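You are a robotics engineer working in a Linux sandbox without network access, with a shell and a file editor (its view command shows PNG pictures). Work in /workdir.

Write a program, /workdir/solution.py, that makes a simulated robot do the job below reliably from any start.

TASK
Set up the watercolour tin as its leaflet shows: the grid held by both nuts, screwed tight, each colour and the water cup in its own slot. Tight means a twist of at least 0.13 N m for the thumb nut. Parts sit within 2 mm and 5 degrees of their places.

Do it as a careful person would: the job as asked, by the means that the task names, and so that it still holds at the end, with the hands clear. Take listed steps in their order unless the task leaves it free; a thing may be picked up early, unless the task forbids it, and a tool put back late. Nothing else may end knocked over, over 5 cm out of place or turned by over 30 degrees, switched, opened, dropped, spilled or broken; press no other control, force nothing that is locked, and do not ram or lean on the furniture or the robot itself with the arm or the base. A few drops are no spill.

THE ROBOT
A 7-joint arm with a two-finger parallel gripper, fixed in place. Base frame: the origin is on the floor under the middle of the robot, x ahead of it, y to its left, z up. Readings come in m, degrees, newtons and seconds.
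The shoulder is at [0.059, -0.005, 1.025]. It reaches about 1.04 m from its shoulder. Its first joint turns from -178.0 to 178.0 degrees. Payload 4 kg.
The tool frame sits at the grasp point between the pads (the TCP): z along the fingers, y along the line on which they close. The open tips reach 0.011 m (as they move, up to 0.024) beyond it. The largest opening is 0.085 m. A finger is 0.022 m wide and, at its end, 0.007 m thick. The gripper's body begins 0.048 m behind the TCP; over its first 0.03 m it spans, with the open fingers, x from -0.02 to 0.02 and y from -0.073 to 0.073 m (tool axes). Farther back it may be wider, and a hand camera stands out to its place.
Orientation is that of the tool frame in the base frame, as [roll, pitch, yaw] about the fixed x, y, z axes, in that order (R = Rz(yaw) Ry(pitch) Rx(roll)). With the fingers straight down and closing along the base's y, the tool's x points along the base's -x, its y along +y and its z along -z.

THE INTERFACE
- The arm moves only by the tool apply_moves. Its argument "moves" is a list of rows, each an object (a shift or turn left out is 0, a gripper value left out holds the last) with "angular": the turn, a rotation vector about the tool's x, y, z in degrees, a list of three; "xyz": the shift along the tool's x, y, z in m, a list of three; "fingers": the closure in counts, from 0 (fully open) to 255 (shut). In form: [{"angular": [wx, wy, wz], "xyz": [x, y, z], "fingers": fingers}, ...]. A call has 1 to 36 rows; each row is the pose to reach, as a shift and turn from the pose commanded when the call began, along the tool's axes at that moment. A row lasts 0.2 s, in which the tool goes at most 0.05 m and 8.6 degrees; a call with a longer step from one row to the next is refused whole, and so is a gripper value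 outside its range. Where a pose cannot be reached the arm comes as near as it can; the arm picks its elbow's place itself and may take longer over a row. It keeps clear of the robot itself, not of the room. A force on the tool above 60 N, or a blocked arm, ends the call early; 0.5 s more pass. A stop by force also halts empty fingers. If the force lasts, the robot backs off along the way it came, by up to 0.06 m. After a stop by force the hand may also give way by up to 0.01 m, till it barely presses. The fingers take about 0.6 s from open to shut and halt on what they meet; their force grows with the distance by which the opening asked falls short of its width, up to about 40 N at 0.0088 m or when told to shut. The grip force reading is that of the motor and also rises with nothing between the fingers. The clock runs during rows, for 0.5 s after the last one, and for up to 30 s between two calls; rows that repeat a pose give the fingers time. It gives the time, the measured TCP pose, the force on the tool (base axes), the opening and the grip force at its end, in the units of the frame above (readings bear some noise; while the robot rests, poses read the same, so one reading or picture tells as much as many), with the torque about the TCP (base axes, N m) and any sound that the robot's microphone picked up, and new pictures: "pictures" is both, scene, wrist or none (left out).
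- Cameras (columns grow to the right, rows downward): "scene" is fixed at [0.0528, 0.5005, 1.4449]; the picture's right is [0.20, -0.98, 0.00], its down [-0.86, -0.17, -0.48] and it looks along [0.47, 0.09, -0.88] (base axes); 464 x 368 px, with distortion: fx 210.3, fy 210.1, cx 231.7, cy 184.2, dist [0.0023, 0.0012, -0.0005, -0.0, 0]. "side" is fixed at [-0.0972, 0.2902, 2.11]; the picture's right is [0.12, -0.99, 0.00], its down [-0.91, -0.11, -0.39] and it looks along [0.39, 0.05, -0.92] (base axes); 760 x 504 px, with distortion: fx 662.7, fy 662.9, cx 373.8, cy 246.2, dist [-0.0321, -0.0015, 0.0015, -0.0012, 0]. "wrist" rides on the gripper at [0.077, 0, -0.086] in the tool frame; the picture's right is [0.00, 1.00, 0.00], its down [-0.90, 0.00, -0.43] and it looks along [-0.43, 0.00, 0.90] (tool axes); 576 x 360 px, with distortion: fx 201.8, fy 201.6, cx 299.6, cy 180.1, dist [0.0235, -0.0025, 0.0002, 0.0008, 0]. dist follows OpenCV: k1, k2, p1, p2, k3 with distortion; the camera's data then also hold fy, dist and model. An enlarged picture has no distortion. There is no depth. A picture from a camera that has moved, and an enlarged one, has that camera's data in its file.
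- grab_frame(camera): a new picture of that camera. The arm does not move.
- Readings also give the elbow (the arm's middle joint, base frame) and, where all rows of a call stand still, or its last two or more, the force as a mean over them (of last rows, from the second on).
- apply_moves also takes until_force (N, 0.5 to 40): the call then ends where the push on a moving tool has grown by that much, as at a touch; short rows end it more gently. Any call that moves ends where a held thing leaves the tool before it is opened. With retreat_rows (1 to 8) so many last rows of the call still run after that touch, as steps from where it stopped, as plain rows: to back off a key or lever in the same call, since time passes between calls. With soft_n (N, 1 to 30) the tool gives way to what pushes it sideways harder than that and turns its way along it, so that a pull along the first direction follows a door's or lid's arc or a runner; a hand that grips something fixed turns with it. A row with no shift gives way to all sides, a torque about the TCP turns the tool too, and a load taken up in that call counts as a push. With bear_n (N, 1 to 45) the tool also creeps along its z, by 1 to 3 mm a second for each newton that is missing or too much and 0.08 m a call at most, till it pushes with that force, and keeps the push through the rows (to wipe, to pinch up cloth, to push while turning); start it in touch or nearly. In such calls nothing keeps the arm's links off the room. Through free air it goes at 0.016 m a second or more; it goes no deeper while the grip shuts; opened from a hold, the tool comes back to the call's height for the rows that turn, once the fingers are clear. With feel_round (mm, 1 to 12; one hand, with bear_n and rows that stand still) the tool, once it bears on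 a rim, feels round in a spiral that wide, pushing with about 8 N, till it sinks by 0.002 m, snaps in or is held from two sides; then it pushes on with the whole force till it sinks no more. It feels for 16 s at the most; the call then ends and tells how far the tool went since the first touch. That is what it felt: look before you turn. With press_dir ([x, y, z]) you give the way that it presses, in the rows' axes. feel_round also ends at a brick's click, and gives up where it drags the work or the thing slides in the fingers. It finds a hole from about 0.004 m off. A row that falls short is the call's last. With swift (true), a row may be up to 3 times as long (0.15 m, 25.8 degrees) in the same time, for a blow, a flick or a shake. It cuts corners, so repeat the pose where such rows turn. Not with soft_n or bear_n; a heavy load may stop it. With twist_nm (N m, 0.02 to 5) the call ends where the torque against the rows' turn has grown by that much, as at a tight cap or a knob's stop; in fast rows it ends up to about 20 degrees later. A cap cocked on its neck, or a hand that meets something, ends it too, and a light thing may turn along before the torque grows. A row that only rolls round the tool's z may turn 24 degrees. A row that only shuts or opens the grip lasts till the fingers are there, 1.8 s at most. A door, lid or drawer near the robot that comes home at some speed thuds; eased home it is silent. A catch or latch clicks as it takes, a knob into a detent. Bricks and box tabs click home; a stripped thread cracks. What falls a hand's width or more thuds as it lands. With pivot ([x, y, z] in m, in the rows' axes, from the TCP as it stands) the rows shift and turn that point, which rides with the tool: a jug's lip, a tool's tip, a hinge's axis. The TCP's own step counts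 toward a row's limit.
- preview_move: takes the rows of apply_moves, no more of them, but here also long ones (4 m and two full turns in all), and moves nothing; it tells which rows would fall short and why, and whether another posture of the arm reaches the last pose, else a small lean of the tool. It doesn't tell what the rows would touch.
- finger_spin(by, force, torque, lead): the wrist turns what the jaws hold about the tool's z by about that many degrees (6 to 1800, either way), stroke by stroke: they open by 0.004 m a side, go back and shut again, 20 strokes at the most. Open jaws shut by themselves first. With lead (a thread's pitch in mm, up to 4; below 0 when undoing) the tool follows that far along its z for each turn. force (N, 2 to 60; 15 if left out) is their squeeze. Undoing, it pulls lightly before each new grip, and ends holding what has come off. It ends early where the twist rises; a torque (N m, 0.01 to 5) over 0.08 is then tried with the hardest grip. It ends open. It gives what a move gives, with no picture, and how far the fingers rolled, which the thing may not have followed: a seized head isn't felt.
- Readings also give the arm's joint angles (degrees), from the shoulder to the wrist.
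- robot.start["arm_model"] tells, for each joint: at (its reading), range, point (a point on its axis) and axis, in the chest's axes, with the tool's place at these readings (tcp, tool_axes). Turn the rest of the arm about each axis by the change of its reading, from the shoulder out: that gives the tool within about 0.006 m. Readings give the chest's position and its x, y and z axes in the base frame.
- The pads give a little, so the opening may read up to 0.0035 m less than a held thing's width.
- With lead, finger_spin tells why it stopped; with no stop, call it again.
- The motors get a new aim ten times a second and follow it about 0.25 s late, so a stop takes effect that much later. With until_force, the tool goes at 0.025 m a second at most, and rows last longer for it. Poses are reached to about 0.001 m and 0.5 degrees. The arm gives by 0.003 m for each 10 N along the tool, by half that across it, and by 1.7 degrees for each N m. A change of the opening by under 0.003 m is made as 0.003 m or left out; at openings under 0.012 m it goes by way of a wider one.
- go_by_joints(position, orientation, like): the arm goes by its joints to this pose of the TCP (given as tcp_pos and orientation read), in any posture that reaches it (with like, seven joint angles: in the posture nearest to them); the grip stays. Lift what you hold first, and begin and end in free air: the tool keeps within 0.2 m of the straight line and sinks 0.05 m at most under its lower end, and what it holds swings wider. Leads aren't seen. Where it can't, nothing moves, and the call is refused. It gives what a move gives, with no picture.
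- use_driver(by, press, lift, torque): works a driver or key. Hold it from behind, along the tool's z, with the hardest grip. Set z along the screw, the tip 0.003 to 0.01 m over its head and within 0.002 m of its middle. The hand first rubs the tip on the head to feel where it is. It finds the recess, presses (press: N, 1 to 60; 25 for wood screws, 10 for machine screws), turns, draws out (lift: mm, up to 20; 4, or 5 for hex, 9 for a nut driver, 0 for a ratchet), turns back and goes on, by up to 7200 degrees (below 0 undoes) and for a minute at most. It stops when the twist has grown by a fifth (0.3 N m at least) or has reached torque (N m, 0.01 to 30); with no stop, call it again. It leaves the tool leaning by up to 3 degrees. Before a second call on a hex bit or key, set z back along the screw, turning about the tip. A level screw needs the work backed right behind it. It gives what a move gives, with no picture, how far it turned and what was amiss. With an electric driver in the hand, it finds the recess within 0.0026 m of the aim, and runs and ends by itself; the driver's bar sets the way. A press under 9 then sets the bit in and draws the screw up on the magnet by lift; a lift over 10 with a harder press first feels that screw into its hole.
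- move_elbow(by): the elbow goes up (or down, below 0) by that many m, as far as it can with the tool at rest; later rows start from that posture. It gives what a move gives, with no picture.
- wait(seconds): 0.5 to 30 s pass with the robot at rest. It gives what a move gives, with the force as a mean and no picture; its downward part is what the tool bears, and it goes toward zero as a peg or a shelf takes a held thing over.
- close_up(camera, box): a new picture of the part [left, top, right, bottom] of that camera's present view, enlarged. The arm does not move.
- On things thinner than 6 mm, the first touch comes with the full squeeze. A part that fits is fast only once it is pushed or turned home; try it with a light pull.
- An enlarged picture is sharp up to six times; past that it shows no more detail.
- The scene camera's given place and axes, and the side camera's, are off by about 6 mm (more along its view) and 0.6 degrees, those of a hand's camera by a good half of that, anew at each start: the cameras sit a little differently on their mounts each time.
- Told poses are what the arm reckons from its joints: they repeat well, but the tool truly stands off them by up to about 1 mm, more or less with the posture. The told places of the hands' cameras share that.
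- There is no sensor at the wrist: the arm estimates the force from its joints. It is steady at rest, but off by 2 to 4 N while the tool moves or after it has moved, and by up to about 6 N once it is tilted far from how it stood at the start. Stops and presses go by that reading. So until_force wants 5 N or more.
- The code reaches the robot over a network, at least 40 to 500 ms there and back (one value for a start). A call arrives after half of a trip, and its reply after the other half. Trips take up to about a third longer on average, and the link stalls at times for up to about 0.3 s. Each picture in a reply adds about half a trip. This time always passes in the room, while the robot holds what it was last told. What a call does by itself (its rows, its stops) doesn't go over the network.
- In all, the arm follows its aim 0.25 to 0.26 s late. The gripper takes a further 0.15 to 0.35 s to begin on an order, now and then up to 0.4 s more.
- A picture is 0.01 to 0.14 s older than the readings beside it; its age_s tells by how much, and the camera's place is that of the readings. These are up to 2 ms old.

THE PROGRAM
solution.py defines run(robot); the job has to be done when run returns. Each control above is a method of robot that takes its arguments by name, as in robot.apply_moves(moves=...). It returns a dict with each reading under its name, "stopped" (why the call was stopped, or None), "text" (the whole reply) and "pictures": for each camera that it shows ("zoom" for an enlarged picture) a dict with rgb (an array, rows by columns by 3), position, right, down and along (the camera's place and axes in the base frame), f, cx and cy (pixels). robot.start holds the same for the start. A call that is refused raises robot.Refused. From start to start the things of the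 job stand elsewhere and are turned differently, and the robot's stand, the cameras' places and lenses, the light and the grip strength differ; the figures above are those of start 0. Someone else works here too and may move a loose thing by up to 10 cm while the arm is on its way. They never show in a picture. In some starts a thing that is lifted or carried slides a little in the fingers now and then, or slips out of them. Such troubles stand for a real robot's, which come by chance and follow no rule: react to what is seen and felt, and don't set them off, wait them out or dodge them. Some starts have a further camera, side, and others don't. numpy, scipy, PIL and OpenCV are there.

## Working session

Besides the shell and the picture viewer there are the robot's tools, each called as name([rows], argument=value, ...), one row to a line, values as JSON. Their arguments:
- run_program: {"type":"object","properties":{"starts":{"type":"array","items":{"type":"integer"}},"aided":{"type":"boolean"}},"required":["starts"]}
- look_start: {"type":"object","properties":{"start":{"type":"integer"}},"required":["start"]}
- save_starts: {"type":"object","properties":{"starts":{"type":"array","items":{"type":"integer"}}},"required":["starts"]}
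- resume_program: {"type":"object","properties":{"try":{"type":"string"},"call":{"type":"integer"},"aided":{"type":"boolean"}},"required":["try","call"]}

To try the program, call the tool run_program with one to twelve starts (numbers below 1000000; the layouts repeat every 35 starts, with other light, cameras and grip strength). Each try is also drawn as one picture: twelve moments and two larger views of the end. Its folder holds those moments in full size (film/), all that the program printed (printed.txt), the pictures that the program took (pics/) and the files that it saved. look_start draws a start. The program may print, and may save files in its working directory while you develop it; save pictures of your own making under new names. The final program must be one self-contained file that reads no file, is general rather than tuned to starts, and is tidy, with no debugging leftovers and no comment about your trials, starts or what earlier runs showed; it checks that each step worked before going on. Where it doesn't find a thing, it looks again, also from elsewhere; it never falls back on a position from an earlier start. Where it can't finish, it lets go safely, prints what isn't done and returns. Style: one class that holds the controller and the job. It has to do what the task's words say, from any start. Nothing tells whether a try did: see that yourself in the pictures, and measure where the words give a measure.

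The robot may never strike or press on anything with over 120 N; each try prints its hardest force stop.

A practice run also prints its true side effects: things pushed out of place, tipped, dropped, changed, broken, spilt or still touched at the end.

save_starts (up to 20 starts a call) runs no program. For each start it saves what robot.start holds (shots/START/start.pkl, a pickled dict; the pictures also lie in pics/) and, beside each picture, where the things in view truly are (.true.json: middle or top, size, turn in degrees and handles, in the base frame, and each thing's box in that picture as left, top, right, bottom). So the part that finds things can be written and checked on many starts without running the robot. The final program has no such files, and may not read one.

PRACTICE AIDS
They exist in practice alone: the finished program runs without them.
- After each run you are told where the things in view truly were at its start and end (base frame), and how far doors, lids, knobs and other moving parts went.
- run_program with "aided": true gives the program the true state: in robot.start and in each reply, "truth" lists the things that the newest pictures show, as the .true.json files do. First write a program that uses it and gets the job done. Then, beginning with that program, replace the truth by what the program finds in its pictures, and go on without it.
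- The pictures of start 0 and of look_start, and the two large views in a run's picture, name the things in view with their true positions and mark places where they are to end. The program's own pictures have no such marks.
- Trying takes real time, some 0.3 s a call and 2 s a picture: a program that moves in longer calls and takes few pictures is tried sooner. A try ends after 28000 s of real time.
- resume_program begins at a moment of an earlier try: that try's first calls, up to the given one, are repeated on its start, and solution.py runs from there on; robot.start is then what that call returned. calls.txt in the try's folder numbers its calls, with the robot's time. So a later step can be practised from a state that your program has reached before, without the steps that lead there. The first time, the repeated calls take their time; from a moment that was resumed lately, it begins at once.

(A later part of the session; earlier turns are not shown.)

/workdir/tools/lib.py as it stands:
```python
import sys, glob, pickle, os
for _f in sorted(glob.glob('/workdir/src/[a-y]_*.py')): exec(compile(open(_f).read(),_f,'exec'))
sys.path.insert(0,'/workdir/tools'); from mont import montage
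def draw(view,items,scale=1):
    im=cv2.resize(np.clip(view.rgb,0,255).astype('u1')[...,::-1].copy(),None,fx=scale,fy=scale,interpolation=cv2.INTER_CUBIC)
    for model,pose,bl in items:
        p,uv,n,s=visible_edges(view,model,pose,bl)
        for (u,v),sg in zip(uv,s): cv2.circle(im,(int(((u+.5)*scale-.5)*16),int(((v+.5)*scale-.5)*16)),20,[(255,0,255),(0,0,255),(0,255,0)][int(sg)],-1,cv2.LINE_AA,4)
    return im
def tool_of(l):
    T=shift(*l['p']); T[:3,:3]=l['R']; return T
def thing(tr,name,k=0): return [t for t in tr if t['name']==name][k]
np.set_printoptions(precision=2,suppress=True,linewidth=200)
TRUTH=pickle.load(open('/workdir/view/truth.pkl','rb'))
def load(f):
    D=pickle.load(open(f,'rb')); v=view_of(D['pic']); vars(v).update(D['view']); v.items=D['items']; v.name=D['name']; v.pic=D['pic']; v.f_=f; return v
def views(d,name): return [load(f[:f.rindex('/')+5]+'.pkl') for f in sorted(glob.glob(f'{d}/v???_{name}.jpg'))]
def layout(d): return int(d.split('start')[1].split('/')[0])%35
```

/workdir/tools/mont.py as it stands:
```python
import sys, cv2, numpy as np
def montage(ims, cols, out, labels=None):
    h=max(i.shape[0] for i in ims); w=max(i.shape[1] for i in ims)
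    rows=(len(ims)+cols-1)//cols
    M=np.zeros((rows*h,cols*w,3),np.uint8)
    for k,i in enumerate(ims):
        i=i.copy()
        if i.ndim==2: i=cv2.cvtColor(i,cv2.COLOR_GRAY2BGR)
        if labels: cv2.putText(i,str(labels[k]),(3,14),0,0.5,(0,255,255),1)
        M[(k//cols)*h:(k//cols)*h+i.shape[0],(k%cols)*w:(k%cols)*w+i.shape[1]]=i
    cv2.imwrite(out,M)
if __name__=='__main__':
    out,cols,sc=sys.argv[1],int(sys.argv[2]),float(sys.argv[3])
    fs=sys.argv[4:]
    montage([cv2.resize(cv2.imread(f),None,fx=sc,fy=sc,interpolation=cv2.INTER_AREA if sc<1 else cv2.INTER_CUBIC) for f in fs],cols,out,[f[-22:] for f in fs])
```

run_program(starts=[52,21,32,63,43,1,5,7,25,27,19,30], aided=true)

```text
start 52: the program ran to its end; ended at 1023 s after 441 calls; force stops 0; side effects: none; picture: runs/024_start52/film.png
truly, at the start (base frame, m): studio paint tin middle [0.44, 0.346, 0.749], turned -45.0 degrees; pan grid middle [0.225, 0.572, 0.76], turned -42.0 degrees; water cup middle [0.029, 0.524, 0.754], turned 128.0 degrees; yellow paint pan middle [0.773, 0.287, 0.748], turned -180.0 degrees; orange paint pan middle [0.605, 0.163, 0.757], turned 4.0 degrees; red paint pan middle [0.78, 0.147, 0.757], turned 132.0 degrees; pink paint pan middle [0.345, 0.21, 0.748], turned 67.0 degrees; purple paint pan middle [0.772, 0.025, 0.748], turned 5.0 degrees; blue paint pan middle [0.541, 0.137, 0.757], turned -50.0 degrees; teal paint pan middle [0.593, 0.079, 0.757], turned -17.0 degrees; green paint pan middle [0.673, 0.207, 0.757], turned -48.0 degrees; brown paint pan middle [0.703, 0.081, 0.757], turned -48.0 degrees; black paint pan middle [0.465, 0.087, 0.757], turned 123.0 degrees; thumb nut middle [0.173, 0.421, 0.75], turned -38.0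 degrees; thumb nut middle [0.306, 0.26, 0.747], turned 141.0 degrees; pan board middle [0.624, 0.103, 0.744], turned -40.0 degrees
truly, at the end (base frame, m): studio paint tin middle [0.439, 0.347, 0.749], turned -45.0 degrees; pan grid middle [0.438, 0.347, 0.755], turned -45.0 degrees; water cup middle [0.438, 0.347, 0.758], turned -45.0 degrees; yellow paint pan middle [0.414, 0.42, 0.752], turned 135.0 degrees; orange paint pan middle [0.438, 0.396, 0.752], turned -45.0 degrees; red paint pan middle [0.463, 0.372, 0.752], turned 135.0 degrees; pink paint pan middle [0.486, 0.348, 0.752], turned 135.0 degrees; purple paint pan middle [0.511, 0.323, 0.752], turned -45.0 degrees; blue paint pan middle [0.365, 0.371, 0.752], turned -45.0 degrees; teal paint pan middle [0.389, 0.347, 0.752], turned -45.0 degrees; green paint pan middle [0.413, 0.322, 0.752], turned -45.0 degrees; brown paint pan middle [0.437, 0.299, 0.752], turned -45.0 degrees; black paint pan middle [0.461, 0.274, 0.752], turned 135.0 degrees; thumb nut middle [0.515, 0.27, 0.757], turned -110.0 degrees; thumb nut middle [0.363, 0.423, 0.757], turned 122.0 degrees; pan board middle [0.624, 0.103, 0.744], turned -40.0 degrees
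Setback at the right nut: the fingers met something above the nut.
Setback at the right nut: the fingers missed the nut.
The tin is set up.
13 parts, worst 1.9 mm | sim 1020 s, real 1900 s, cpu 98 s

start 21: the program ran to its end; ended at 1073 s after 369 calls; force stops 0; side effects: none; picture: runs/024_start21/film.png
truly, at the start (base frame, m): studio paint tin middle [0.298, 0.417, 0.749], turned -45.0 degrees; pan grid middle [0.081, 0.639, 0.76], turned -45.0 degrees; water cup middle [-0.103, 0.596, 0.751], turned -37.0 degrees; yellow paint pan middle [0.288, 0.236, 0.748], turned 130.0 degrees; orange paint pan middle [0.485, 0.327, 0.757], turned -171.0 degrees; red paint pan middle [0.56, 0.008, 0.748], turned 15.0 degrees; pink paint pan middle [0.439, 0.432, 0.748], turned -39.0 degrees; purple paint pan middle [0.084, 0.383, 0.748], turned -152.0 degrees; blue paint pan middle [0.333, 0.197, 0.757], turned 83.0 degrees; teal paint pan middle [0.407, 0.115, 0.757], turned -4.0 degrees; green paint pan middle [0.569, 0.099, 0.755], turned -163.0 degrees; brown paint pan middle [0.559, 0.162, 0.757], turned -53.0 degrees; black paint pan middle [0.378, 0.247, 0.757], turned -146.0 degrees; thumb nut middle [-0.026, 0.476, 0.747], turned 34.0 degrees; thumb nut middle [0.177, 0.34, 0.747], turned -162.0 degrees; pan board middle [0.482, 0.191, 0.744], turned -45.0 degrees
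truly, at the end (base frame, m): studio paint tin middle [0.297, 0.418, 0.749], turned -45.0 degrees; pan grid middle [0.298, 0.418, 0.755], turned -45.0 degrees; water cup middle [0.298, 0.418, 0.758], turned 135.0 degrees; yellow paint pan middle [0.275, 0.492, 0.752], turned 135.0 degrees; orange paint pan middle [0.299, 0.468, 0.752], turned 134.0 degrees; red paint pan middle [0.322, 0.443, 0.752], turned -45.0 degrees; pink paint pan middle [0.346, 0.419, 0.752], turned -45.0 degrees; purple paint pan middle [0.37, 0.395, 0.752], turned 134.0 degrees; blue paint pan middle [0.225, 0.443, 0.752], turned 135.0 degrees; teal paint pan middle [0.249, 0.418, 0.752], turned -45.0 degrees; green paint pan middle [0.272, 0.394, 0.752], turned 135.0 degrees; brown paint pan middle [0.296, 0.37, 0.752], turned -45.0 degrees; black paint pan middle [0.321, 0.346, 0.752], turned 135.0 degrees; thumb nut middle [0.373, 0.341, 0.757], turned -6.0 degrees; thumb nut middle [0.222, 0.495, 0.757], turned -117.0 degrees; watercolour tin leaflet middle [0.469, 0.597, 0.873], turned -45.0 degrees
Setback at the yellow pan: the fingers missed the pan.
The tin is set up.
13 parts, worst 1.9 mm | sim 1062 s, real 1729 s, cpu 61 s

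start 32: the program ran to its end; ended at 921 s after 325 calls; force stops 0; side effects: none; picture: runs/024_start32/film.png
truly, at the start (base frame, m): studio paint tin middle [0.29, 0.498, 0.749], turned -45.0 degrees; pan grid middle [0.079, 0.72, 0.76], turned -47.0 degrees; water cup middle [-0.106, 0.659, 0.754], turned -9.0 degrees; yellow paint pan middle [0.604, 0.075, 0.748], turned 19.0 degrees; orange paint pan middle [0.429, 0.083, 0.748], turned 36.0 degrees; red paint pan middle [0.655, 0.218, 0.748], turned 75.0 degrees; pink paint pan middle [0.376, 0.226, 0.757], turned 129.0 degrees; purple paint pan middle [0.615, 0.145, 0.748], turned -170.0 degrees; blue paint pan middle [0.606, 0.391, 0.748], turned 73.0 degrees; teal paint pan middle [0.657, 0.431, 0.748], turned 31.0 degrees; green paint pan middle [0.449, 0.354, 0.757], turned 30.0 degrees; brown paint pan middle [0.559, 0.232, 0.757], turned -53.0 degrees; black paint pan middle [0.32, 0.302, 0.751], turned -52.0 degrees; thumb nut middle [-0.054, 0.617, 0.747], turned 72.0 degrees; thumb nut middle [0.112, 0.486, 0.747], turned -9.0 degrees; pan board middle [0.482, 0.262, 0.744], turned -45.0 degrees
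truly, at the end (base frame, m): studio paint tin middle [0.291, 0.497, 0.749], turned -44.0 degrees; pan grid middle [0.291, 0.496, 0.755], turned -45.0 degrees; water cup middle [0.291, 0.496, 0.758], turned -45.0 degrees; yellow paint pan middle [0.267, 0.569, 0.752], turned -45.0 degrees; orange paint pan middle [0.291, 0.545, 0.752], turned 135.0 degrees; red paint pan middle [0.316, 0.521, 0.752], turned 135.0 degrees; pink paint pan middle [0.34, 0.497, 0.752], turned 135.0 degrees; purple paint pan middle [0.365, 0.473, 0.752], turned 135.0 degrees; blue paint pan middle [0.218, 0.519, 0.752], turned 135.0 degrees; teal paint pan middle [0.242, 0.496, 0.752], turned 135.0 degrees; green paint pan middle [0.267, 0.471, 0.752], turned -45.0 degrees; brown paint pan middle [0.291, 0.448, 0.752], turned -45.0 degrees; black paint pan middle [0.315, 0.423, 0.752], turned -45.0 degrees; thumb nut middle [0.368, 0.421, 0.757], turned -26.0 degrees; thumb nut middle [0.214, 0.572, 0.757], turned -42.0 degrees; pan board middle [0.482, 0.262, 0.744], turned -45.0 degrees
The tin is set up.
13 parts, worst 2.1 mm | sim 915 s, real 1501 s, cpu 44 s

start 63: the program ran to its end; ended at 1186 s after 474 calls; force stops 0; side effects: none; picture: runs/024_start63/film.png
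truly, at the start (base frame, m): studio paint tin middle [0.475, 0.311, 0.749], turned -45.0 degrees; pan grid middle [0.265, 0.526, 0.76], turned -48.0 degrees; water cup middle [0.094, 0.658, 0.754], turned 110.0 degrees; yellow paint pan middle [0.87, 0.208, 0.748], turned -179.0 degrees; orange paint pan middle [0.376, 0.226, 0.748], turned -33.0 degrees; red paint pan middle [0.782, -0.01, 0.748], turned -7.0 degrees; pink paint pan middle [0.765, 0.122, 0.757], turned 79.0 degrees; purple paint pan middle [0.611, -0.091, 0.748], turned 137.0 degrees; blue paint pan middle [0.637, 0.07, 0.757], turned 106.0 degrees; teal paint pan middle [0.68, 0.306, 0.748], turned 60.0 degrees; green paint pan middle [0.56, 0.179, 0.751], turned 55.0 degrees; brown paint pan middle [0.736, 0.056, 0.757], turned -53.0 degrees; black paint pan middle [0.571, 0.053, 0.757], turned -12.0 degrees; thumb nut middle [0.118, 0.463, 0.75], turned -45.0 degrees; thumb nut middle [0.254, 0.293, 0.747], turned -130.0 degrees; grid board middle [0.24, 0.504, 0.744], turned -48.0 degrees
truly, at the end (base frame, m): studio paint tin middle [0.476, 0.31, 0.749], turned -46.0 degrees; pan grid middle [0.476, 0.311, 0.755], turned -46.0 degrees; water cup middle [0.476, 0.31, 0.758], turned -46.0 degrees; yellow paint pan middle [0.453, 0.384, 0.752], turned -46.0 degrees; orange paint pan middle [0.477, 0.36, 0.752], turned 134.0 degrees; red paint pan middle [0.501, 0.335, 0.752], turned -45.0 degrees; pink paint pan middle [0.524, 0.31, 0.752], turned 134.0 degrees; purple paint pan middle [0.548, 0.286, 0.752], turned 134.0 degrees; blue paint pan middle [0.403, 0.335, 0.752], turned 134.0 degrees; teal paint pan middle [0.426, 0.31, 0.752], turned -46.0 degrees; green paint pan middle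 [0.45, 0.286, 0.752], turned 134.0 degrees; brown paint pan middle [0.474, 0.262, 0.752], turned -46.0 degrees; black paint pan middle [0.498, 0.238, 0.752], turned -46.0 degrees; thumb nut middle [0.551, 0.233, 0.757], turned -154.0 degrees; thumb nut middle [0.4, 0.388, 0.757], turned -150.0 degrees; pan board middle [0.659, 0.085, 0.744], turned -45.0 degrees
Setback at the orange pan: the pan slipped out of the fingers.
Setback at the green pan: the pan slipped out of the fingers.
The tin is set up.
13 parts, worst 1.4 mm | sim 1181 s, real 2010 s, cpu 99 s

start 43: the program ran to its end; ended at 1066 s after 376 calls; force stops 0; side effects: none; picture: runs/024_start43/film.png
truly, at the start (base frame, m): studio paint tin middle [0.404, 0.453, 0.749], turned -45.0 degrees; pan grid middle [0.183, 0.682, 0.76], turned -41.0 degrees; water cup middle [0.059, 0.592, 0.759], turned 33.0 degrees; yellow paint pan middle [0.285, 0.378, 0.748], turned -45.0 degrees; orange paint pan middle [0.683, 0.368, 0.751], turned -101.0 degrees; red paint pan middle [0.33, 0.297, 0.748], turned 116.0 degrees; pink paint pan middle [0.594, 0.293, 0.757], turned -114.0 degrees; purple paint pan middle [0.363, 0.224, 0.748], turned -142.0 degrees; blue paint pan middle [0.5, 0.121, 0.755], turned -91.0 degrees; teal paint pan middle [0.52, 0.261, 0.757], turned -65.0 degrees; green paint pan middle [0.75, 0.166, 0.748], turned 166.0 degrees; brown paint pan middle [0.665, 0.204, 0.757], turned -55.0 degrees; black paint pan middle [0.767, 0.254, 0.755], turned -99.0 degrees; thumb nut middle [0.16, 0.506, 0.75], turned -35.0 degrees; thumb nut middle [0.255, 0.41, 0.747], turned 34.0 degrees; pan board middle [0.589, 0.236, 0.744], turned -47.0 degrees
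truly, at the end (base frame, m): studio paint tin middle [0.403, 0.453, 0.749], turned -45.0 degrees; pan grid middle [0.403, 0.453, 0.755], turned -45.0 degrees; water cup middle [0.404, 0.454, 0.758], turned -45.0 degrees; yellow paint pan middle [0.38, 0.527, 0.752], turned -45.0 degrees; orange paint pan middle [0.403, 0.502, 0.752], turned -45.0 degrees; red paint pan middle [0.427, 0.478, 0.752], turned 135.0 degrees; pink paint pan middle [0.452, 0.454, 0.752], turned -45.0 degrees; purple paint pan middle [0.476, 0.43, 0.752], turned 135.0 degrees; blue paint pan middle [0.33, 0.477, 0.752], turned -45.0 degrees; teal paint pan middle [0.354, 0.453, 0.752], turned -45.0 degrees; green paint pan middle [0.378, 0.429, 0.752], turned 135.0 degrees; brown paint pan middle [0.402, 0.405, 0.752], turned -45.0 degrees; black paint pan middle [0.427, 0.381, 0.752], turned -45.0 degrees; thumb nut middle [0.479, 0.377, 0.757], turned -135.0 degrees; thumb nut middle [0.326, 0.53, 0.757], turned -51.0 degrees; pan board middle [0.589, 0.236, 0.744], turned -47.0 degrees
The tin is set up.
13 parts, worst 1.4 mm | sim 1058 s, real 1793 s, cpu 50 s

start 1: the program ran to its end; ended at 842 s after 328 calls; force stops 0; side effects: none; picture: runs/024_start1/film.png
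truly, at the start (base frame, m): studio paint tin middle [0.475, 0.382, 0.749], turned -45.0 degrees; pan grid middle [0.257, 0.616, 0.76], turned -45.0 degrees; water cup middle [0.071, 0.601, 0.761], turned -169.0 degrees; yellow paint pan middle [0.786, 0.052, 0.748], turned 70.0 degrees; orange paint pan middle [0.717, 0.05, 0.757], turned 68.0 degrees; red paint pan middle [0.518, 0.51, 0.748], turned -78.0 degrees; pink paint pan middle [0.389, 0.244, 0.748], turned -124.0 degrees; purple paint pan middle [0.663, 0.317, 0.757], turned 70.0 degrees; blue paint pan middle [0.62, 0.044, 0.757], turned 99.0 degrees; teal paint pan middle [0.684, 0.204, 0.757], turned -140.0 degrees; green paint pan middle [0.82, 0.136, 0.754], turned -111.0 degrees; brown paint pan middle [0.731, 0.126, 0.757], turned -53.0 degrees; black paint pan middle [0.739, 0.181, 0.757], turned 47.0 degrees; thumb nut middle [0.135, 0.484, 0.747], turned 138.0 degrees; thumb nut middle [0.31, 0.386, 0.747], turned -67.0 degrees; pan board middle [0.655, 0.155, 0.744], turned -45.0 degrees
truly, at the end (base frame, m): studio paint tin middle [0.474, 0.381, 0.749], turned -45.0 degrees; pan grid middle [0.474, 0.381, 0.755], turned -45.0 degrees; water cup middle [0.474, 0.381, 0.758], turned 135.0 degrees; yellow paint pan middle [0.45, 0.454, 0.752], turned -45.0 degrees; orange paint pan middle [0.475, 0.431, 0.752], turned 135.0 degrees; red paint pan middle [0.499, 0.407, 0.752], turned 135.0 degrees; pink paint pan middle [0.522, 0.382, 0.752], turned -45.0 degrees; purple paint pan middle [0.547, 0.358, 0.752], turned 135.0 degrees; blue paint pan middle [0.401, 0.405, 0.752], turned 135.0 degrees; teal paint pan middle [0.425, 0.38, 0.752], turned -45.0 degrees; green paint pan middle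 [0.449, 0.357, 0.752], turned -45.0 degrees; brown paint pan middle [0.473, 0.333, 0.752], turned -45.0 degrees; black paint pan middle [0.498, 0.309, 0.752], turned 135.0 degrees; thumb nut middle [0.551, 0.305, 0.757], turned 138.0 degrees; thumb nut middle [0.397, 0.457, 0.757], turned -92.0 degrees; pan board middle [0.655, 0.155, 0.744], turned -45.0 degrees
The tin is set up.
13 parts, worst 1.4 mm | sim 839 s, real 1438 s, cpu 45 s

start 5: the program ran to its end; ended at 981 s after 377 calls; force stops 0; side effects: none; picture: runs/024_start5/film.png
truly, at the start (base frame, m): studio paint tin middle [0.511, 0.346, 0.749], turned -45.0 degrees; pan grid middle [0.296, 0.577, 0.76], turned -49.0 degrees; water cup middle [0.089, 0.545, 0.754], turned -177.0 degrees; yellow paint pan middle [0.663, 0.374, 0.748], turned -167.0 degrees; orange paint pan middle [0.807, 0.057, 0.754], turned -89.0 degrees; red paint pan middle [0.752, -0.054, 0.748], turned -23.0 degrees; pink paint pan middle [0.46, 0.197, 0.748], turned -104.0 degrees; purple paint pan middle [0.543, 0.161, 0.755], turned 51.0 degrees; blue paint pan middle [0.658, 0.201, 0.757], turned -52.0 degrees; teal paint pan middle [0.871, 0.266, 0.748], turned -70.0 degrees; green paint pan middle [0.74, 0.21, 0.757], turned 0.0 degrees; brown paint pan middle [0.764, 0.098, 0.757], turned -53.0 degrees; black paint pan middle [0.726, 0.066, 0.757], turned -113.0 degrees; thumb nut middle [0.21, 0.501, 0.756], turned -4.0 degrees; thumb nut middle [0.331, 0.364, 0.747], turned 93.0 degrees; pan board middle [0.687, 0.127, 0.744], turned -45.0 degrees
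truly, at the end (base frame, m): studio paint tin middle [0.51, 0.348, 0.749], turned -45.0 degrees; pan grid middle [0.51, 0.349, 0.755], turned -45.0 degrees; water cup middle [0.511, 0.349, 0.758], turned -45.0 degrees; yellow paint pan middle [0.487, 0.422, 0.752], turned 135.0 degrees; orange paint pan middle [0.511, 0.398, 0.752], turned -45.0 degrees; red paint pan middle [0.536, 0.374, 0.752], turned -45.0 degrees; pink paint pan middle [0.559, 0.35, 0.752], turned -45.0 degrees; purple paint pan middle [0.583, 0.326, 0.752], turned 135.0 degrees; blue paint pan middle [0.437, 0.372, 0.752], turned -45.0 degrees; teal paint pan middle [0.462, 0.348, 0.752], turned -45.0 degrees; green paint pan middle [0.486, 0.324, 0.752], turned -44.0 degrees; brown paint pan middle [0.51, 0.301, 0.752], turned -45.0 degrees; black paint pan middle [0.534, 0.276, 0.752], turned -45.0 degrees; thumb nut middle [0.587, 0.272, 0.757], turned 0.0 degrees; thumb nut middle [0.434, 0.424, 0.757], turned 70.0 degrees; pan board middle [0.687, 0.127, 0.744], turned -45.0 degrees
Setback at the water cup: the cup slipped out of the fingers.
The tin is set up.
13 parts, worst 2.0 mm | sim 976 s, real 1643 s, cpu 55 s

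start 7: the program ran to its end; ended at 963 s after 324 calls; force stops 0; side effects: none; picture: runs/024_start7/film.png
truly, at the start (base frame, m): studio paint tin middle [0.475, 0.453, 0.749], turned -45.0 degrees; pan grid middle [0.267, 0.678, 0.76], turned -48.0 degrees; water cup middle [0.064, 0.624, 0.754], turned 96.0 degrees; yellow paint pan middle [0.743, 0.378, 0.748], turned -149.0 degrees; orange paint pan middle [0.811, 0.326, 0.748], turned 78.0 degrees; red paint pan middle [0.676, 0.173, 0.757], turned -166.0 degrees; pink paint pan middle [0.651, 0.11, 0.757], turned -144.0 degrees; purple paint pan middle [0.675, -0.004, 0.748], turned 4.0 degrees; blue paint pan middle [0.426, 0.245, 0.748], turned 46.0 degrees; teal paint pan middle [0.69, 0.294, 0.757], turned 132.0 degrees; green paint pan middle [0.702, 0.063, 0.748], turned -94.0 degrees; brown paint pan middle [0.736, 0.197, 0.757], turned -53.0 degrees; black paint pan middle [0.393, 0.357, 0.748], turned 14.0 degrees; thumb nut middle [0.185, 0.577, 0.756], turned -129.0 degrees; thumb nut middle [0.173, 0.52, 0.747], turned 71.0 degrees; pan board middle [0.659, 0.226, 0.744], turned -45.0 degrees
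truly, at the end (base frame, m): studio paint tin middle [0.476, 0.452, 0.749], turned -45.0 degrees; pan grid middle [0.476, 0.451, 0.755], turned -45.0 degrees; water cup middle [0.476, 0.452, 0.758], turned -45.0 degrees; yellow paint pan middle [0.452, 0.524, 0.752], turned 135.0 degrees; orange paint pan middle [0.477, 0.501, 0.752], turned 135.0 degrees; red paint pan middle [0.5, 0.476, 0.752], turned 135.0 degrees; pink paint pan middle [0.525, 0.452, 0.752], turned -45.0 degrees; purple paint pan middle [0.549, 0.429, 0.752], turned -45.0 degrees; blue paint pan middle [0.403, 0.474, 0.752], turned 135.0 degrees; teal paint pan middle [0.427, 0.451, 0.752], turned 135.0 degrees; green paint pan middle [0.452, 0.427, 0.752], turned -45.0 degrees; brown paint pan middle [0.475, 0.403, 0.752], turned -45.0 degrees; black paint pan middle [0.501, 0.379, 0.752], turned -44.0 degrees; thumb nut middle [0.552, 0.375, 0.757], turned -82.0 degrees; thumb nut middle [0.4, 0.528, 0.757], turned 45.0 degrees; pan board middle [0.659, 0.226, 0.744], turned -45.0 degrees
The tin is set up.
13 parts, worst 1.7 mm | sim 953 s, real 1571 s, cpu 45 s

start 25: the program ran to its end; ended at 1001 s after 349 calls; force stops 0; side effects: none; picture: runs/024_start25/film.png
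truly, at the start (base frame, m): studio paint tin middle [0.306, 0.407, 0.749], turned -44.0 degrees; pan grid middle [0.085, 0.649, 0.76], turned -46.0 degrees; water cup middle [-0.065, 0.621, 0.763], turned 120.0 degrees; yellow paint pan middle [0.42, 0.244, 0.757], turned 24.0 degrees; orange paint pan middle [0.388, 0.073, 0.748], turned 46.0 degrees; red paint pan middle [0.694, 0.189, 0.748], turned 97.0 degrees; pink paint pan middle [0.456, 0.435, 0.748], turned 157.0 degrees; purple paint pan middle [0.296, 0.236, 0.748], turned 26.0 degrees; blue paint pan middle [0.467, -0.013, 0.751], turned 178.0 degrees; teal paint pan middle [0.671, 0.311, 0.748], turned -97.0 degrees; green paint pan middle [0.512, 0.353, 0.757], turned -159.0 degrees; brown paint pan middle [0.57, 0.162, 0.757], turned -51.0 degrees; black paint pan middle [0.612, 0.383, 0.748], turned 148.0 degrees; thumb nut middle [0.03, 0.465, 0.747], turned -23.0 degrees; thumb nut middle [0.164, 0.307, 0.747], turned -38.0 degrees; grid board middle [0.062, 0.626, 0.744], turned -46.0 degrees
truly, at the end (base frame, m): studio paint tin middle [0.305, 0.408, 0.749], turned -44.0 degrees; pan grid middle [0.305, 0.408, 0.755], turned -45.0 degrees; water cup middle [0.305, 0.407, 0.758], turned -45.0 degrees; yellow paint pan middle [0.28, 0.481, 0.752], turned -45.0 degrees; orange paint pan middle [0.305, 0.457, 0.752], turned 136.0 degrees; red paint pan middle [0.329, 0.433, 0.752], turned 135.0 degrees; pink paint pan middle [0.353, 0.409, 0.752], turned 135.0 degrees; purple paint pan middle [0.377, 0.385, 0.752], turned -45.0 degrees; blue paint pan middle [0.231, 0.431, 0.752], turned 135.0 degrees; teal paint pan middle [0.256, 0.407, 0.752], turned -45.0 degrees; green paint pan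 middle [0.28, 0.383, 0.752], turned 135.0 degrees; brown paint pan middle [0.304, 0.36, 0.752], turned -45.0 degrees; black paint pan middle [0.329, 0.335, 0.752], turned -44.0 degrees; thumb nut middle [0.382, 0.332, 0.757], turned -44.0 degrees; thumb nut middle [0.228, 0.483, 0.757], turned -2.0 degrees; pan board middle [0.492, 0.189, 0.744], turned -43.0 degrees
The tin is set up.
13 parts, worst 1.6 mm | sim 993 s, real 1697 s, cpu 48 s

start 27: the program ran to its end; ended at 1023 s after 357 calls; force stops 0; side effects: none; picture: runs/024_start27/film.png
truly, at the start (base frame, m): studio paint tin middle [0.404, 0.311, 0.749], turned -45.0 degrees; pan grid middle [0.187, 0.532, 0.76], turned -45.0 degrees; water cup middle [0.037, 0.482, 0.761], turned -135.0 degrees; yellow paint pan middle [0.472, 0.072, 0.757], turned -94.0 degrees; orange paint pan middle [0.782, 0.206, 0.748], turned -53.0 degrees; red paint pan middle [0.361, 0.108, 0.748], turned 4.0 degrees; pink paint pan middle [0.601, -0.104, 0.751], turned 129.0 degrees; purple paint pan middle [0.681, 0.191, 0.756], turned 106.0 degrees; blue paint pan middle [0.534, 0.183, 0.757], turned -102.0 degrees; teal paint pan middle [0.755, 0.107, 0.757], turned -79.0 degrees; green paint pan middle [0.673, -0.07, 0.748], turned 22.0 degrees; brown paint pan middle [0.665, 0.056, 0.757], turned -53.0 degrees; black paint pan middle [0.303, 0.22, 0.748], turned 67.0 degrees; thumb nut middle [0.154, 0.414, 0.756], turned 86.0 degrees; thumb nut middle [0.154, 0.326, 0.747], turned 79.0 degrees
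truly, at the end (base frame, m): studio paint tin middle [0.403, 0.312, 0.749], turned -45.0 degrees; pan grid middle [0.404, 0.312, 0.755], turned -45.0 degrees; water cup middle [0.404, 0.312, 0.758], turned 134.0 degrees; yellow paint pan middle [0.38, 0.386, 0.752], turned -45.0 degrees; orange paint pan middle [0.404, 0.362, 0.752], turned -45.0 degrees; red paint pan middle [0.429, 0.336, 0.752], turned -45.0 degrees; pink paint pan middle [0.452, 0.313, 0.752], turned -45.0 degrees; purple paint pan middle [0.476, 0.289, 0.752], turned 135.0 degrees; blue paint pan middle [0.33, 0.336, 0.752], turned -45.0 degrees; teal paint pan middle [0.354, 0.312, 0.752], turned -45.0 degrees; green paint pan middle [0.378, 0.288, 0.752], turned -45.0 degrees; brown paint pan middle [0.402, 0.264, 0.752], turned -45.0 degrees; black paint pan middle [0.427, 0.239, 0.752], turned 135.0 degrees; thumb nut middle [0.479, 0.235, 0.757], turned 67.0 degrees; thumb nut middle [0.327, 0.389, 0.757], turned 48.0 degrees; watercolour tin leaflet middle [0.588, 0.491, 0.873], turned -48.0 degrees
The tin is set up.
13 parts, worst 1.5 mm | sim 1014 s, real 1645 s, cpu 53 s

start 19: the program ran to its end; ended at 1076 s after 399 calls; force stops 0; side effects: none; picture: runs/024_start19/film.png
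truly, at the start (base frame, m): studio paint tin middle [0.369, 0.488, 0.749], turned -45.0 degrees; pan grid middle [0.159, 0.703, 0.76], turned -46.0 degrees; water cup middle [-0.011, 0.614, 0.754], turned -83.0 degrees; yellow paint pan middle [0.54, 0.305, 0.757], turned 60.0 degrees; orange paint pan middle [0.488, 0.11, 0.753], turned -104.0 degrees; red paint pan middle [0.386, 0.646, 0.748], turned 10.0 degrees; pink paint pan middle [0.439, 0.204, 0.757], turned -94.0 degrees; purple paint pan middle [0.67, 0.129, 0.748], turned 1.0 degrees; blue paint pan middle [0.426, 0.256, 0.757], turned 138.0 degrees; teal paint pan middle [0.559, 0.15, 0.757], turned 42.0 degrees; green paint pan middle [0.451, 0.57, 0.748], turned -55.0 degrees; brown paint pan middle [0.627, 0.233, 0.757], turned -52.0 degrees; black paint pan middle [0.614, 0.413, 0.748], turned 136.0 degrees; thumb nut middle [0.075, 0.63, 0.756], turned 143.0 degrees; thumb nut middle [0.233, 0.438, 0.747], turned 45.0 degrees; pan board middle [0.549, 0.261, 0.744], turned -44.0 degrees
truly, at the end (base frame, m): studio paint tin middle [0.369, 0.487, 0.749], turned -45.0 degrees; pan grid middle [0.37, 0.488, 0.755], turned -45.0 degrees; water cup middle [0.37, 0.488, 0.758], turned 134.0 degrees; yellow paint pan middle [0.346, 0.561, 0.752], turned 135.0 degrees; orange paint pan middle [0.37, 0.537, 0.752], turned 135.0 degrees; red paint pan middle [0.395, 0.513, 0.752], turned -45.0 degrees; pink paint pan middle [0.418, 0.488, 0.752], turned -45.0 degrees; purple paint pan middle [0.443, 0.464, 0.752], turned -46.0 degrees; blue paint pan middle [0.297, 0.512, 0.752], turned 134.0 degrees; teal paint pan middle [0.321, 0.487, 0.752], turned 135.0 degrees; green paint pan middle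 [0.345, 0.463, 0.752], turned -45.0 degrees; brown paint pan middle [0.368, 0.439, 0.752], turned -45.0 degrees; black paint pan middle [0.393, 0.415, 0.752], turned 134.0 degrees; thumb nut middle [0.445, 0.411, 0.757], turned 130.0 degrees; thumb nut middle [0.293, 0.564, 0.757], turned 43.0 degrees; pan board middle [0.549, 0.261, 0.744], turned -44.0 degrees
Setback at the grid: the tin is not where it was.
The tin is set up.
13 parts, worst 1.9 mm | sim 1069 s, real 1758 s, cpu 71 s

start 30: the program ran to its end; ended at 884 s after 323 calls; force stops 0; side effects: none; picture: runs/024_start30/film.png
truly, at the start (base frame, m): studio paint tin middle [0.334, 0.453, 0.749], turned -45.0 degrees; pan grid middle [0.121, 0.673, 0.76], turned -41.0 degrees; water cup middle [-0.034, 0.663, 0.763], turned 143.0 degrees; yellow paint pan middle [0.348, 0.185, 0.748], turned -129.0 degrees; orange paint pan middle [0.601, 0.298, 0.757], turned -158.0 degrees; red paint pan middle [0.518, 0.045, 0.755], turned 176.0 degrees; pink paint pan middle [0.428, 0.129, 0.757], turned -151.0 degrees; purple paint pan middle [0.147, 0.408, 0.748], turned -142.0 degrees; blue paint pan middle [0.311, 0.256, 0.748], turned -60.0 degrees; teal paint pan middle [0.664, 0.337, 0.748], turned -21.0 degrees; green paint pan middle [0.648, 0.252, 0.757], turned -152.0 degrees; brown paint pan middle [0.594, 0.197, 0.757], turned -53.0 degrees; black paint pan middle [0.408, 0.281, 0.757], turned -164.0 degrees; thumb nut middle [-0.018, 0.566, 0.747], turned 49.0 degrees; thumb nut middle [0.145, 0.47, 0.747], turned -131.0 degrees; watercolour tin leaflet middle [0.517, 0.623, 0.873], turned -41.0 degrees
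truly, at the end (base frame, m): studio paint tin middle [0.336, 0.451, 0.749], turned -45.0 degrees; pan grid middle [0.336, 0.452, 0.755], turned -46.0 degrees; water cup middle [0.336, 0.452, 0.758], turned -45.0 degrees; yellow paint pan middle [0.313, 0.525, 0.752], turned -46.0 degrees; orange paint pan middle [0.337, 0.501, 0.752], turned 134.0 degrees; red paint pan middle [0.361, 0.476, 0.752], turned 134.0 degrees; pink paint pan middle [0.385, 0.452, 0.752], turned 134.0 degrees; purple paint pan middle [0.409, 0.427, 0.752], turned 134.0 degrees; blue paint pan middle [0.263, 0.476, 0.752], turned -46.0 degrees; teal paint pan middle [0.287, 0.452, 0.752], turned -46.0 degrees; green paint pan middle [0.311, 0.428, 0.752], turned 135.0 degrees; brown paint pan middle [0.335, 0.403, 0.752], turned -46.0 degrees; black paint pan middle [0.359, 0.379, 0.752], turned 135.0 degrees; thumb nut middle [0.412, 0.375, 0.757], turned 52.0 degrees; thumb nut middle [0.26, 0.528, 0.757], turned 132.0 degrees; watercolour tin leaflet middle [0.517, 0.623, 0.873], turned -41.0 degrees
The tin is set up.
13 parts, worst 1.8 mm | sim 880 s, real 1492 s, cpu 45 s
```

```bash
cd /workdir; grep -l 'blocked\|leant' runs/024_*/moves.txt; python3 tools/elb.py 'runs/024_start*'; grep '!!!' runs/024_*/log.txt; grep -c go_by_joints runs/024_*/moves.txt | tr '\n' ' '
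```

```text
/024_start1 robot x -0.02 elbow x -0.29..0.27 wrist x max 0.46 | call 136 q [ -1  74 -17  25  12  80  65] wrist bearing 2 span 0.72 lean 5
024_start19 robot x 0.13 elbow x -0.16..0.38 wrist x max 0.47 | call 202 q [-16  44 -29 113  14  23  59] wrist bearing 4 span 0.41 lean 15
024_start21 robot x 0.13 elbow x -0.19..0.32 wrist x max 0.48 | call 194 q [  5  45   7  95  -7  40 110] wrist bearing 2 span 0.50 lean 0
024_start25 robot x 0.11 elbow x -0.20..0.29 wrist x max 0.43 | call 162 q [17 62  2 53 -3 64 -8] wrist bearing 17 span 0.66 lean 1
024_start27 robot x -0.02 elbow x -0.28..0.35 wrist x max 0.46 | call 207 q [-69  78 -57 115   0   0  92] wrist bearing -31 span 0.40 lean 55
024_start30 robot x 0.13 elbow x -0.16..0.39 wrist x max 0.48 | call 172 q [ -4  54 -19  81  17  66  67] wrist bearing 7 span 0.56 lean 17
024_start32 robot x 0.19 elbow x -0.20..0.45 wrist x max 0.52 | call 131 q [ -7  52 -25  84  26  48  82] wrist bearing 8 span 0.55 lean 1
024_start43 robot x 0.08 elbow x -0.24..0.30 wrist x max 0.45 | call 93 q [ -17   37 -115  102 -133  -80  105] wrist bearing 52 span 0.47 lean 20
/024_start5 robot x -0.07 elbow x -0.30..0.24 wrist x max 0.46 | call 190 q [-7 70 -8 36  8 75 69] wrist bearing -4 span 0.70 lean 1
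024_start52 robot x -0.02 elbow x -0.20..0.32 wrist x max 0.46 | call 176 q [-11  75 -62 125  56   5  40] wrist bearing 30 span 0.35 lean 55
024_start63 robot x -0.07 elbow x -0.36..0.24 wrist x max 0.46 | call 265 q [ -5  73 -11  20   6  86  84] wrist bearing -3 span 0.73 lean 5
/024_start7 robot x 0.03 elbow x -0.19..0.32 wrist x max 0.47 | call 213 q [ -9  59 -19  66  19  58  83] wrist bearing -0 span 0.62 lean 0
runs/024_start19/log.txt:58 107s trouble !!! grid the tin is not where it was | None
runs/024_start21/log.txt:136 616s trouble !!! yellow pan the fingers missed the pan | None
runs/024_start5/log.txt:340 932s trouble !!! water cup the cup slipped out of the fingers | stopped in row 4: the held thing left the tool; the commanded pose is now the measured one
runs/024_start52/log.txt:117 346s trouble !!! right nut the fingers met something above the nut | None
runs/024_start52/log.txt:185 472s trouble !!! right nut the fingers missed the nut | None
runs/024_start63/log.txt:198 709s trouble !!! orange pan the pan slipped out of the fingers | stopped in row 3: the held thing left the tool; the commanded pose is now the measured one
runs/024_start63/log.txt:377 1032s trouble !!! green pan the pan slipped out of the fingers | stopped in row 4: the held thing left the tool; the commanded pose is now the measured one
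runs/024_start1/moves.txt:2 runs/024_start19/moves.txt:1 runs/024_start21/moves.txt:2 runs/024_start25/moves.txt:2 runs/024_start27/moves.txt:3 runs/024_start30/moves.txt:1 runs/024_start32/moves.txt:2 runs/024_start43/moves.txt:5 runs/024_start5/moves.txt:3 runs/024_start52/moves.txt:4 runs/024_start63/moves.txt:2 runs/024_start7/moves.txt:2 
```

```bash
cd /workdir && grep -B8 -A3 '!!!' runs/024_start19/log.txt | cut -c1-200; echo ----; grep -v 'sighting\|search' runs/024_start52/log.txt | grep -B9 -A6 '!!!' | cut -c1-200
```

```text
45 83s search 0 v028
47 86s search 11 v029
48 86s sighting pan score 0.38 tilt 94 [287.74 918.5  756.35] [0.87 0.83 0.75] v030
49 86s sighting pan score 0.46 tilt 154 [248.52 964.32 753.72] [1. 1. 1.] v031
51 93s fit grid [0.95] v032
54 100s pinch grid final cost -7 open 0.018 gap 0.0039 f 32 lean/roll [-0. -0.  0.] -125.0 err [-0.38 -0.26  0.2  -0.01  0.03 -0.22]
58 107s hold score 0.91 pos [-57.14  -0.22  33.05] change [ 0.   -0.22 -0.24] [-0.2   0.09 -0.05] v033
58 107s fit held grid [0.88, 0.65] v034
58 107s trouble !!! grid the tin is not where it was | None
64 120s set_down grid tilt 0 low 744.8
66 125s map boards 2 [('tin', 0.85), ('grid', 0.98), ('leaflet', 0.66)] v035
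68 131s search 3 v036
----
98 260s placed left nut score 0.96 [ 0.2   0.11  1.17 -0.97 -0.22 -0.13] v054
101 315s spin ['fingers rolled: 563.0', 'strokes: 6', 'stopped: the twist at the wrist rose to the torque asked for'] the twist at the wrist rose to the torque asked for
105 319s grid score 0.77 43 change [-0.21 -0.21 -0.18  0.   -0.   -0.05] v055
105 319s placed left nut score 0.95 [ 0.17  0.14 -0.3  -0.84 -0.09 -0.06] v056
108 334s spin ['fingers rolled: 1.0', 'strokes: 2', 'stopped: the twist at the wrist rose to the torque asked for'] the twist at the wrist rose to the torque asked for
112 338s grid score 0.77 42 change [-0.11  0.09  0.27 -0.    0.    0.  ] v057
112 338s placed left nut score 0.93 [ 0.18  0.49  0.07 -0.33 -0.41  0.12] v058
112 338s done left nut
114 340s observe nut score 0.81 tilt 89 moved [-2.29  1.55 -1.55] low 739.5  v059
117 346s trouble !!! right nut the fingers met something above the nut | None
119 349s map boards 2 [('tin', 0.83), ('grid', 0.51), ('leaflet', 0.78)] v060
151 393s observe nut score 0.59 tilt 75 moved [-1.53 -1.48  1.18] low 740.2  v084
153 399s observe nut score 0.67 tilt 111 moved [1.99 4.28 0.24] low 740.2  v085
156 404s pinch nut transfer cost 175 open 0.036 gap 0.0208 f 27 lean/roll [ 11. -26.   0.] -23.0 err [-0.03  0.08 -0.33 -0.05  0.03 -0.15]
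162 418s set_down nut tilt 90 low 751.9
166 430s observe nut score 0.93 tilt 90 moved [-0.41 -5.87 -0.05] low 746.7  v086
169 436s pinch nut transfer cost 102 open 0.036 gap 0.0203 f 24 lean/roll [22. 11.  0.] -133.0 err [ 0.41  0.56 -0.1  -0.18  0.1   0.02]
176 451s set_down nut tilt 10 low 750.8
180 463s observe nut score 0.95 tilt 1 moved [ 0.53 -3.11  0.11] low 746.7  v087
183 468s pinch nut final cost -10 open 0.036 gap 0.0157 f 0 lean/roll [ 1. -0.  0.] -26.0 err [-0.03 -0.35  0.21  0.22  0.23  0.03]
185 472s trouble !!! right nut the fingers missed the nut | None
187 475s map boards 2 [('tin', 0.84), ('grid', 0.53), ('leaflet', 0.7)] v088
209 504s observe nut score 0.95 tilt 1 moved [-2.53 -0.17 -0.05] low 746.3  v105
212 510s pinch nut final cost -10 open 0.036 gap 0.0216 f 32 lean/roll [ 0. -1.  0.] -18.0 err [-0.17 -0.48 -0.18 -0.09 -0.11  0.03]
216 516s hold score 0.99 pos [ 0.11  0.02 19.7 ] change [-0.1   0.02 -1.36] [ 0.48 -1.07  0.18] v106
216 516s grid score 0.69 56 change [-0.11 -0.68 -0.75  0.    0.    0.08] v107
217 518s error [-0.32 -0.36  9.04 -0.82  0.86 43.91] F [-3.8, -0.2, -1.5] 
```

```bash
cd /workdir && python3 tools/mont.py view/m1.png 2 0.8 runs/024_start19/v034*.jpg runs/024_start52/v059*.jpg runs/024_start52/v087*.jpg runs/024_start52/v060*.jpg; grep -v 'sighting\|search' runs/024_start21/log.txt | grep -B5 -A4 '!!!' | cut -c1-200; grep -h 'held grid' runs/02[14]_*/log.txt | awk '{print $6,$7}' | tr '\n' ' '
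```

```text
129 601s grid score 0.84 40 change [ 0.12 -0.02 -0.14 -0.    0.   -0.13] v050
129 601s placed right nut score 0.97 [ 0.39 -0.97 -0.35 -0.83  0.78 -0.35] v051
129 601s done right nut
131 604s observe pan score 0.94 tilt 0 moved [-0.53  0.77 -0.55] low 739.4 [0.83 0.68 0.09] v052
134 612s pinch pan final cost -10 open 0.036 gap 0.0157 f 0 lean/roll [-0. -0.  0.] -6.0 err [ 0.02  0.05 -0.16  0.13 -0.15 -0.16]
136 616s trouble !!! yellow pan the fingers missed the pan | None
138 619s map boards 2 [('tin', 0.89), ('grid', 0.41), ('leaflet', 0.74)] v053
164 667s observe pan score 0.91 tilt 0 moved [ 0.29  0.62 -2.32] low 739.7 [0.89 0.73 0.09] v072
167 674s pinch pan final cost -10 open 0.036 gap 0.0220 f 22 lean/roll [ 0. -0.  0.] -18.0 err [ 0.14  0.18 -0.22  0.26  0.14  0.1 ]
171 680s hold score 0.85 pos [-0.33  0.17 25.26] change [-0.13  0.17  0.67] [-0.14 -0.17 -0.22] v073
[0.89, 0.97] [0.94, 0.98] [0.91, 0.98] [0.94, 0.98] [0.9, 0.81] [0.96, 0.77] [0.9, 0.82] [0.94, 0.97] [0.89, 0.78] [0.94, 0.74] [0.87, 0.89] [0.96, 0.89] [0.86, 0.85] [0.95, 0.87] [0.87, 0.71] [0.94, 0.74] [0.85, 0.98] [0.95, 0.89] [0.87, 0.77] [0.95, 0.76] [0.86, 0.93] [0.94, 0.94] [0.84, 0.99] [0.89, 0.93] [0.9, 0.87] [0.93, 0.81] [0.88, 0.65] [0.87, 0.65] [0.96, 0.75] [0.88, 0.74] [0.95, 0.83] [0.91, 0.99] [0.95, 0.93] [0.91, 0.99] [0.95, 0.99] [0.88, 0.91] [0.92, 0.87] [0.89, 0.86] [0.96, 0.82] [0.84, 0.93] [0.94, 0.94] [0.9, 1.0] [0.93, 1.0] [0.86, 0.96] [0.95, 0.96] [0.89, 0.77] [0.93, 0.75] [0.82, 0.91] [0.92, 0.9] 
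```

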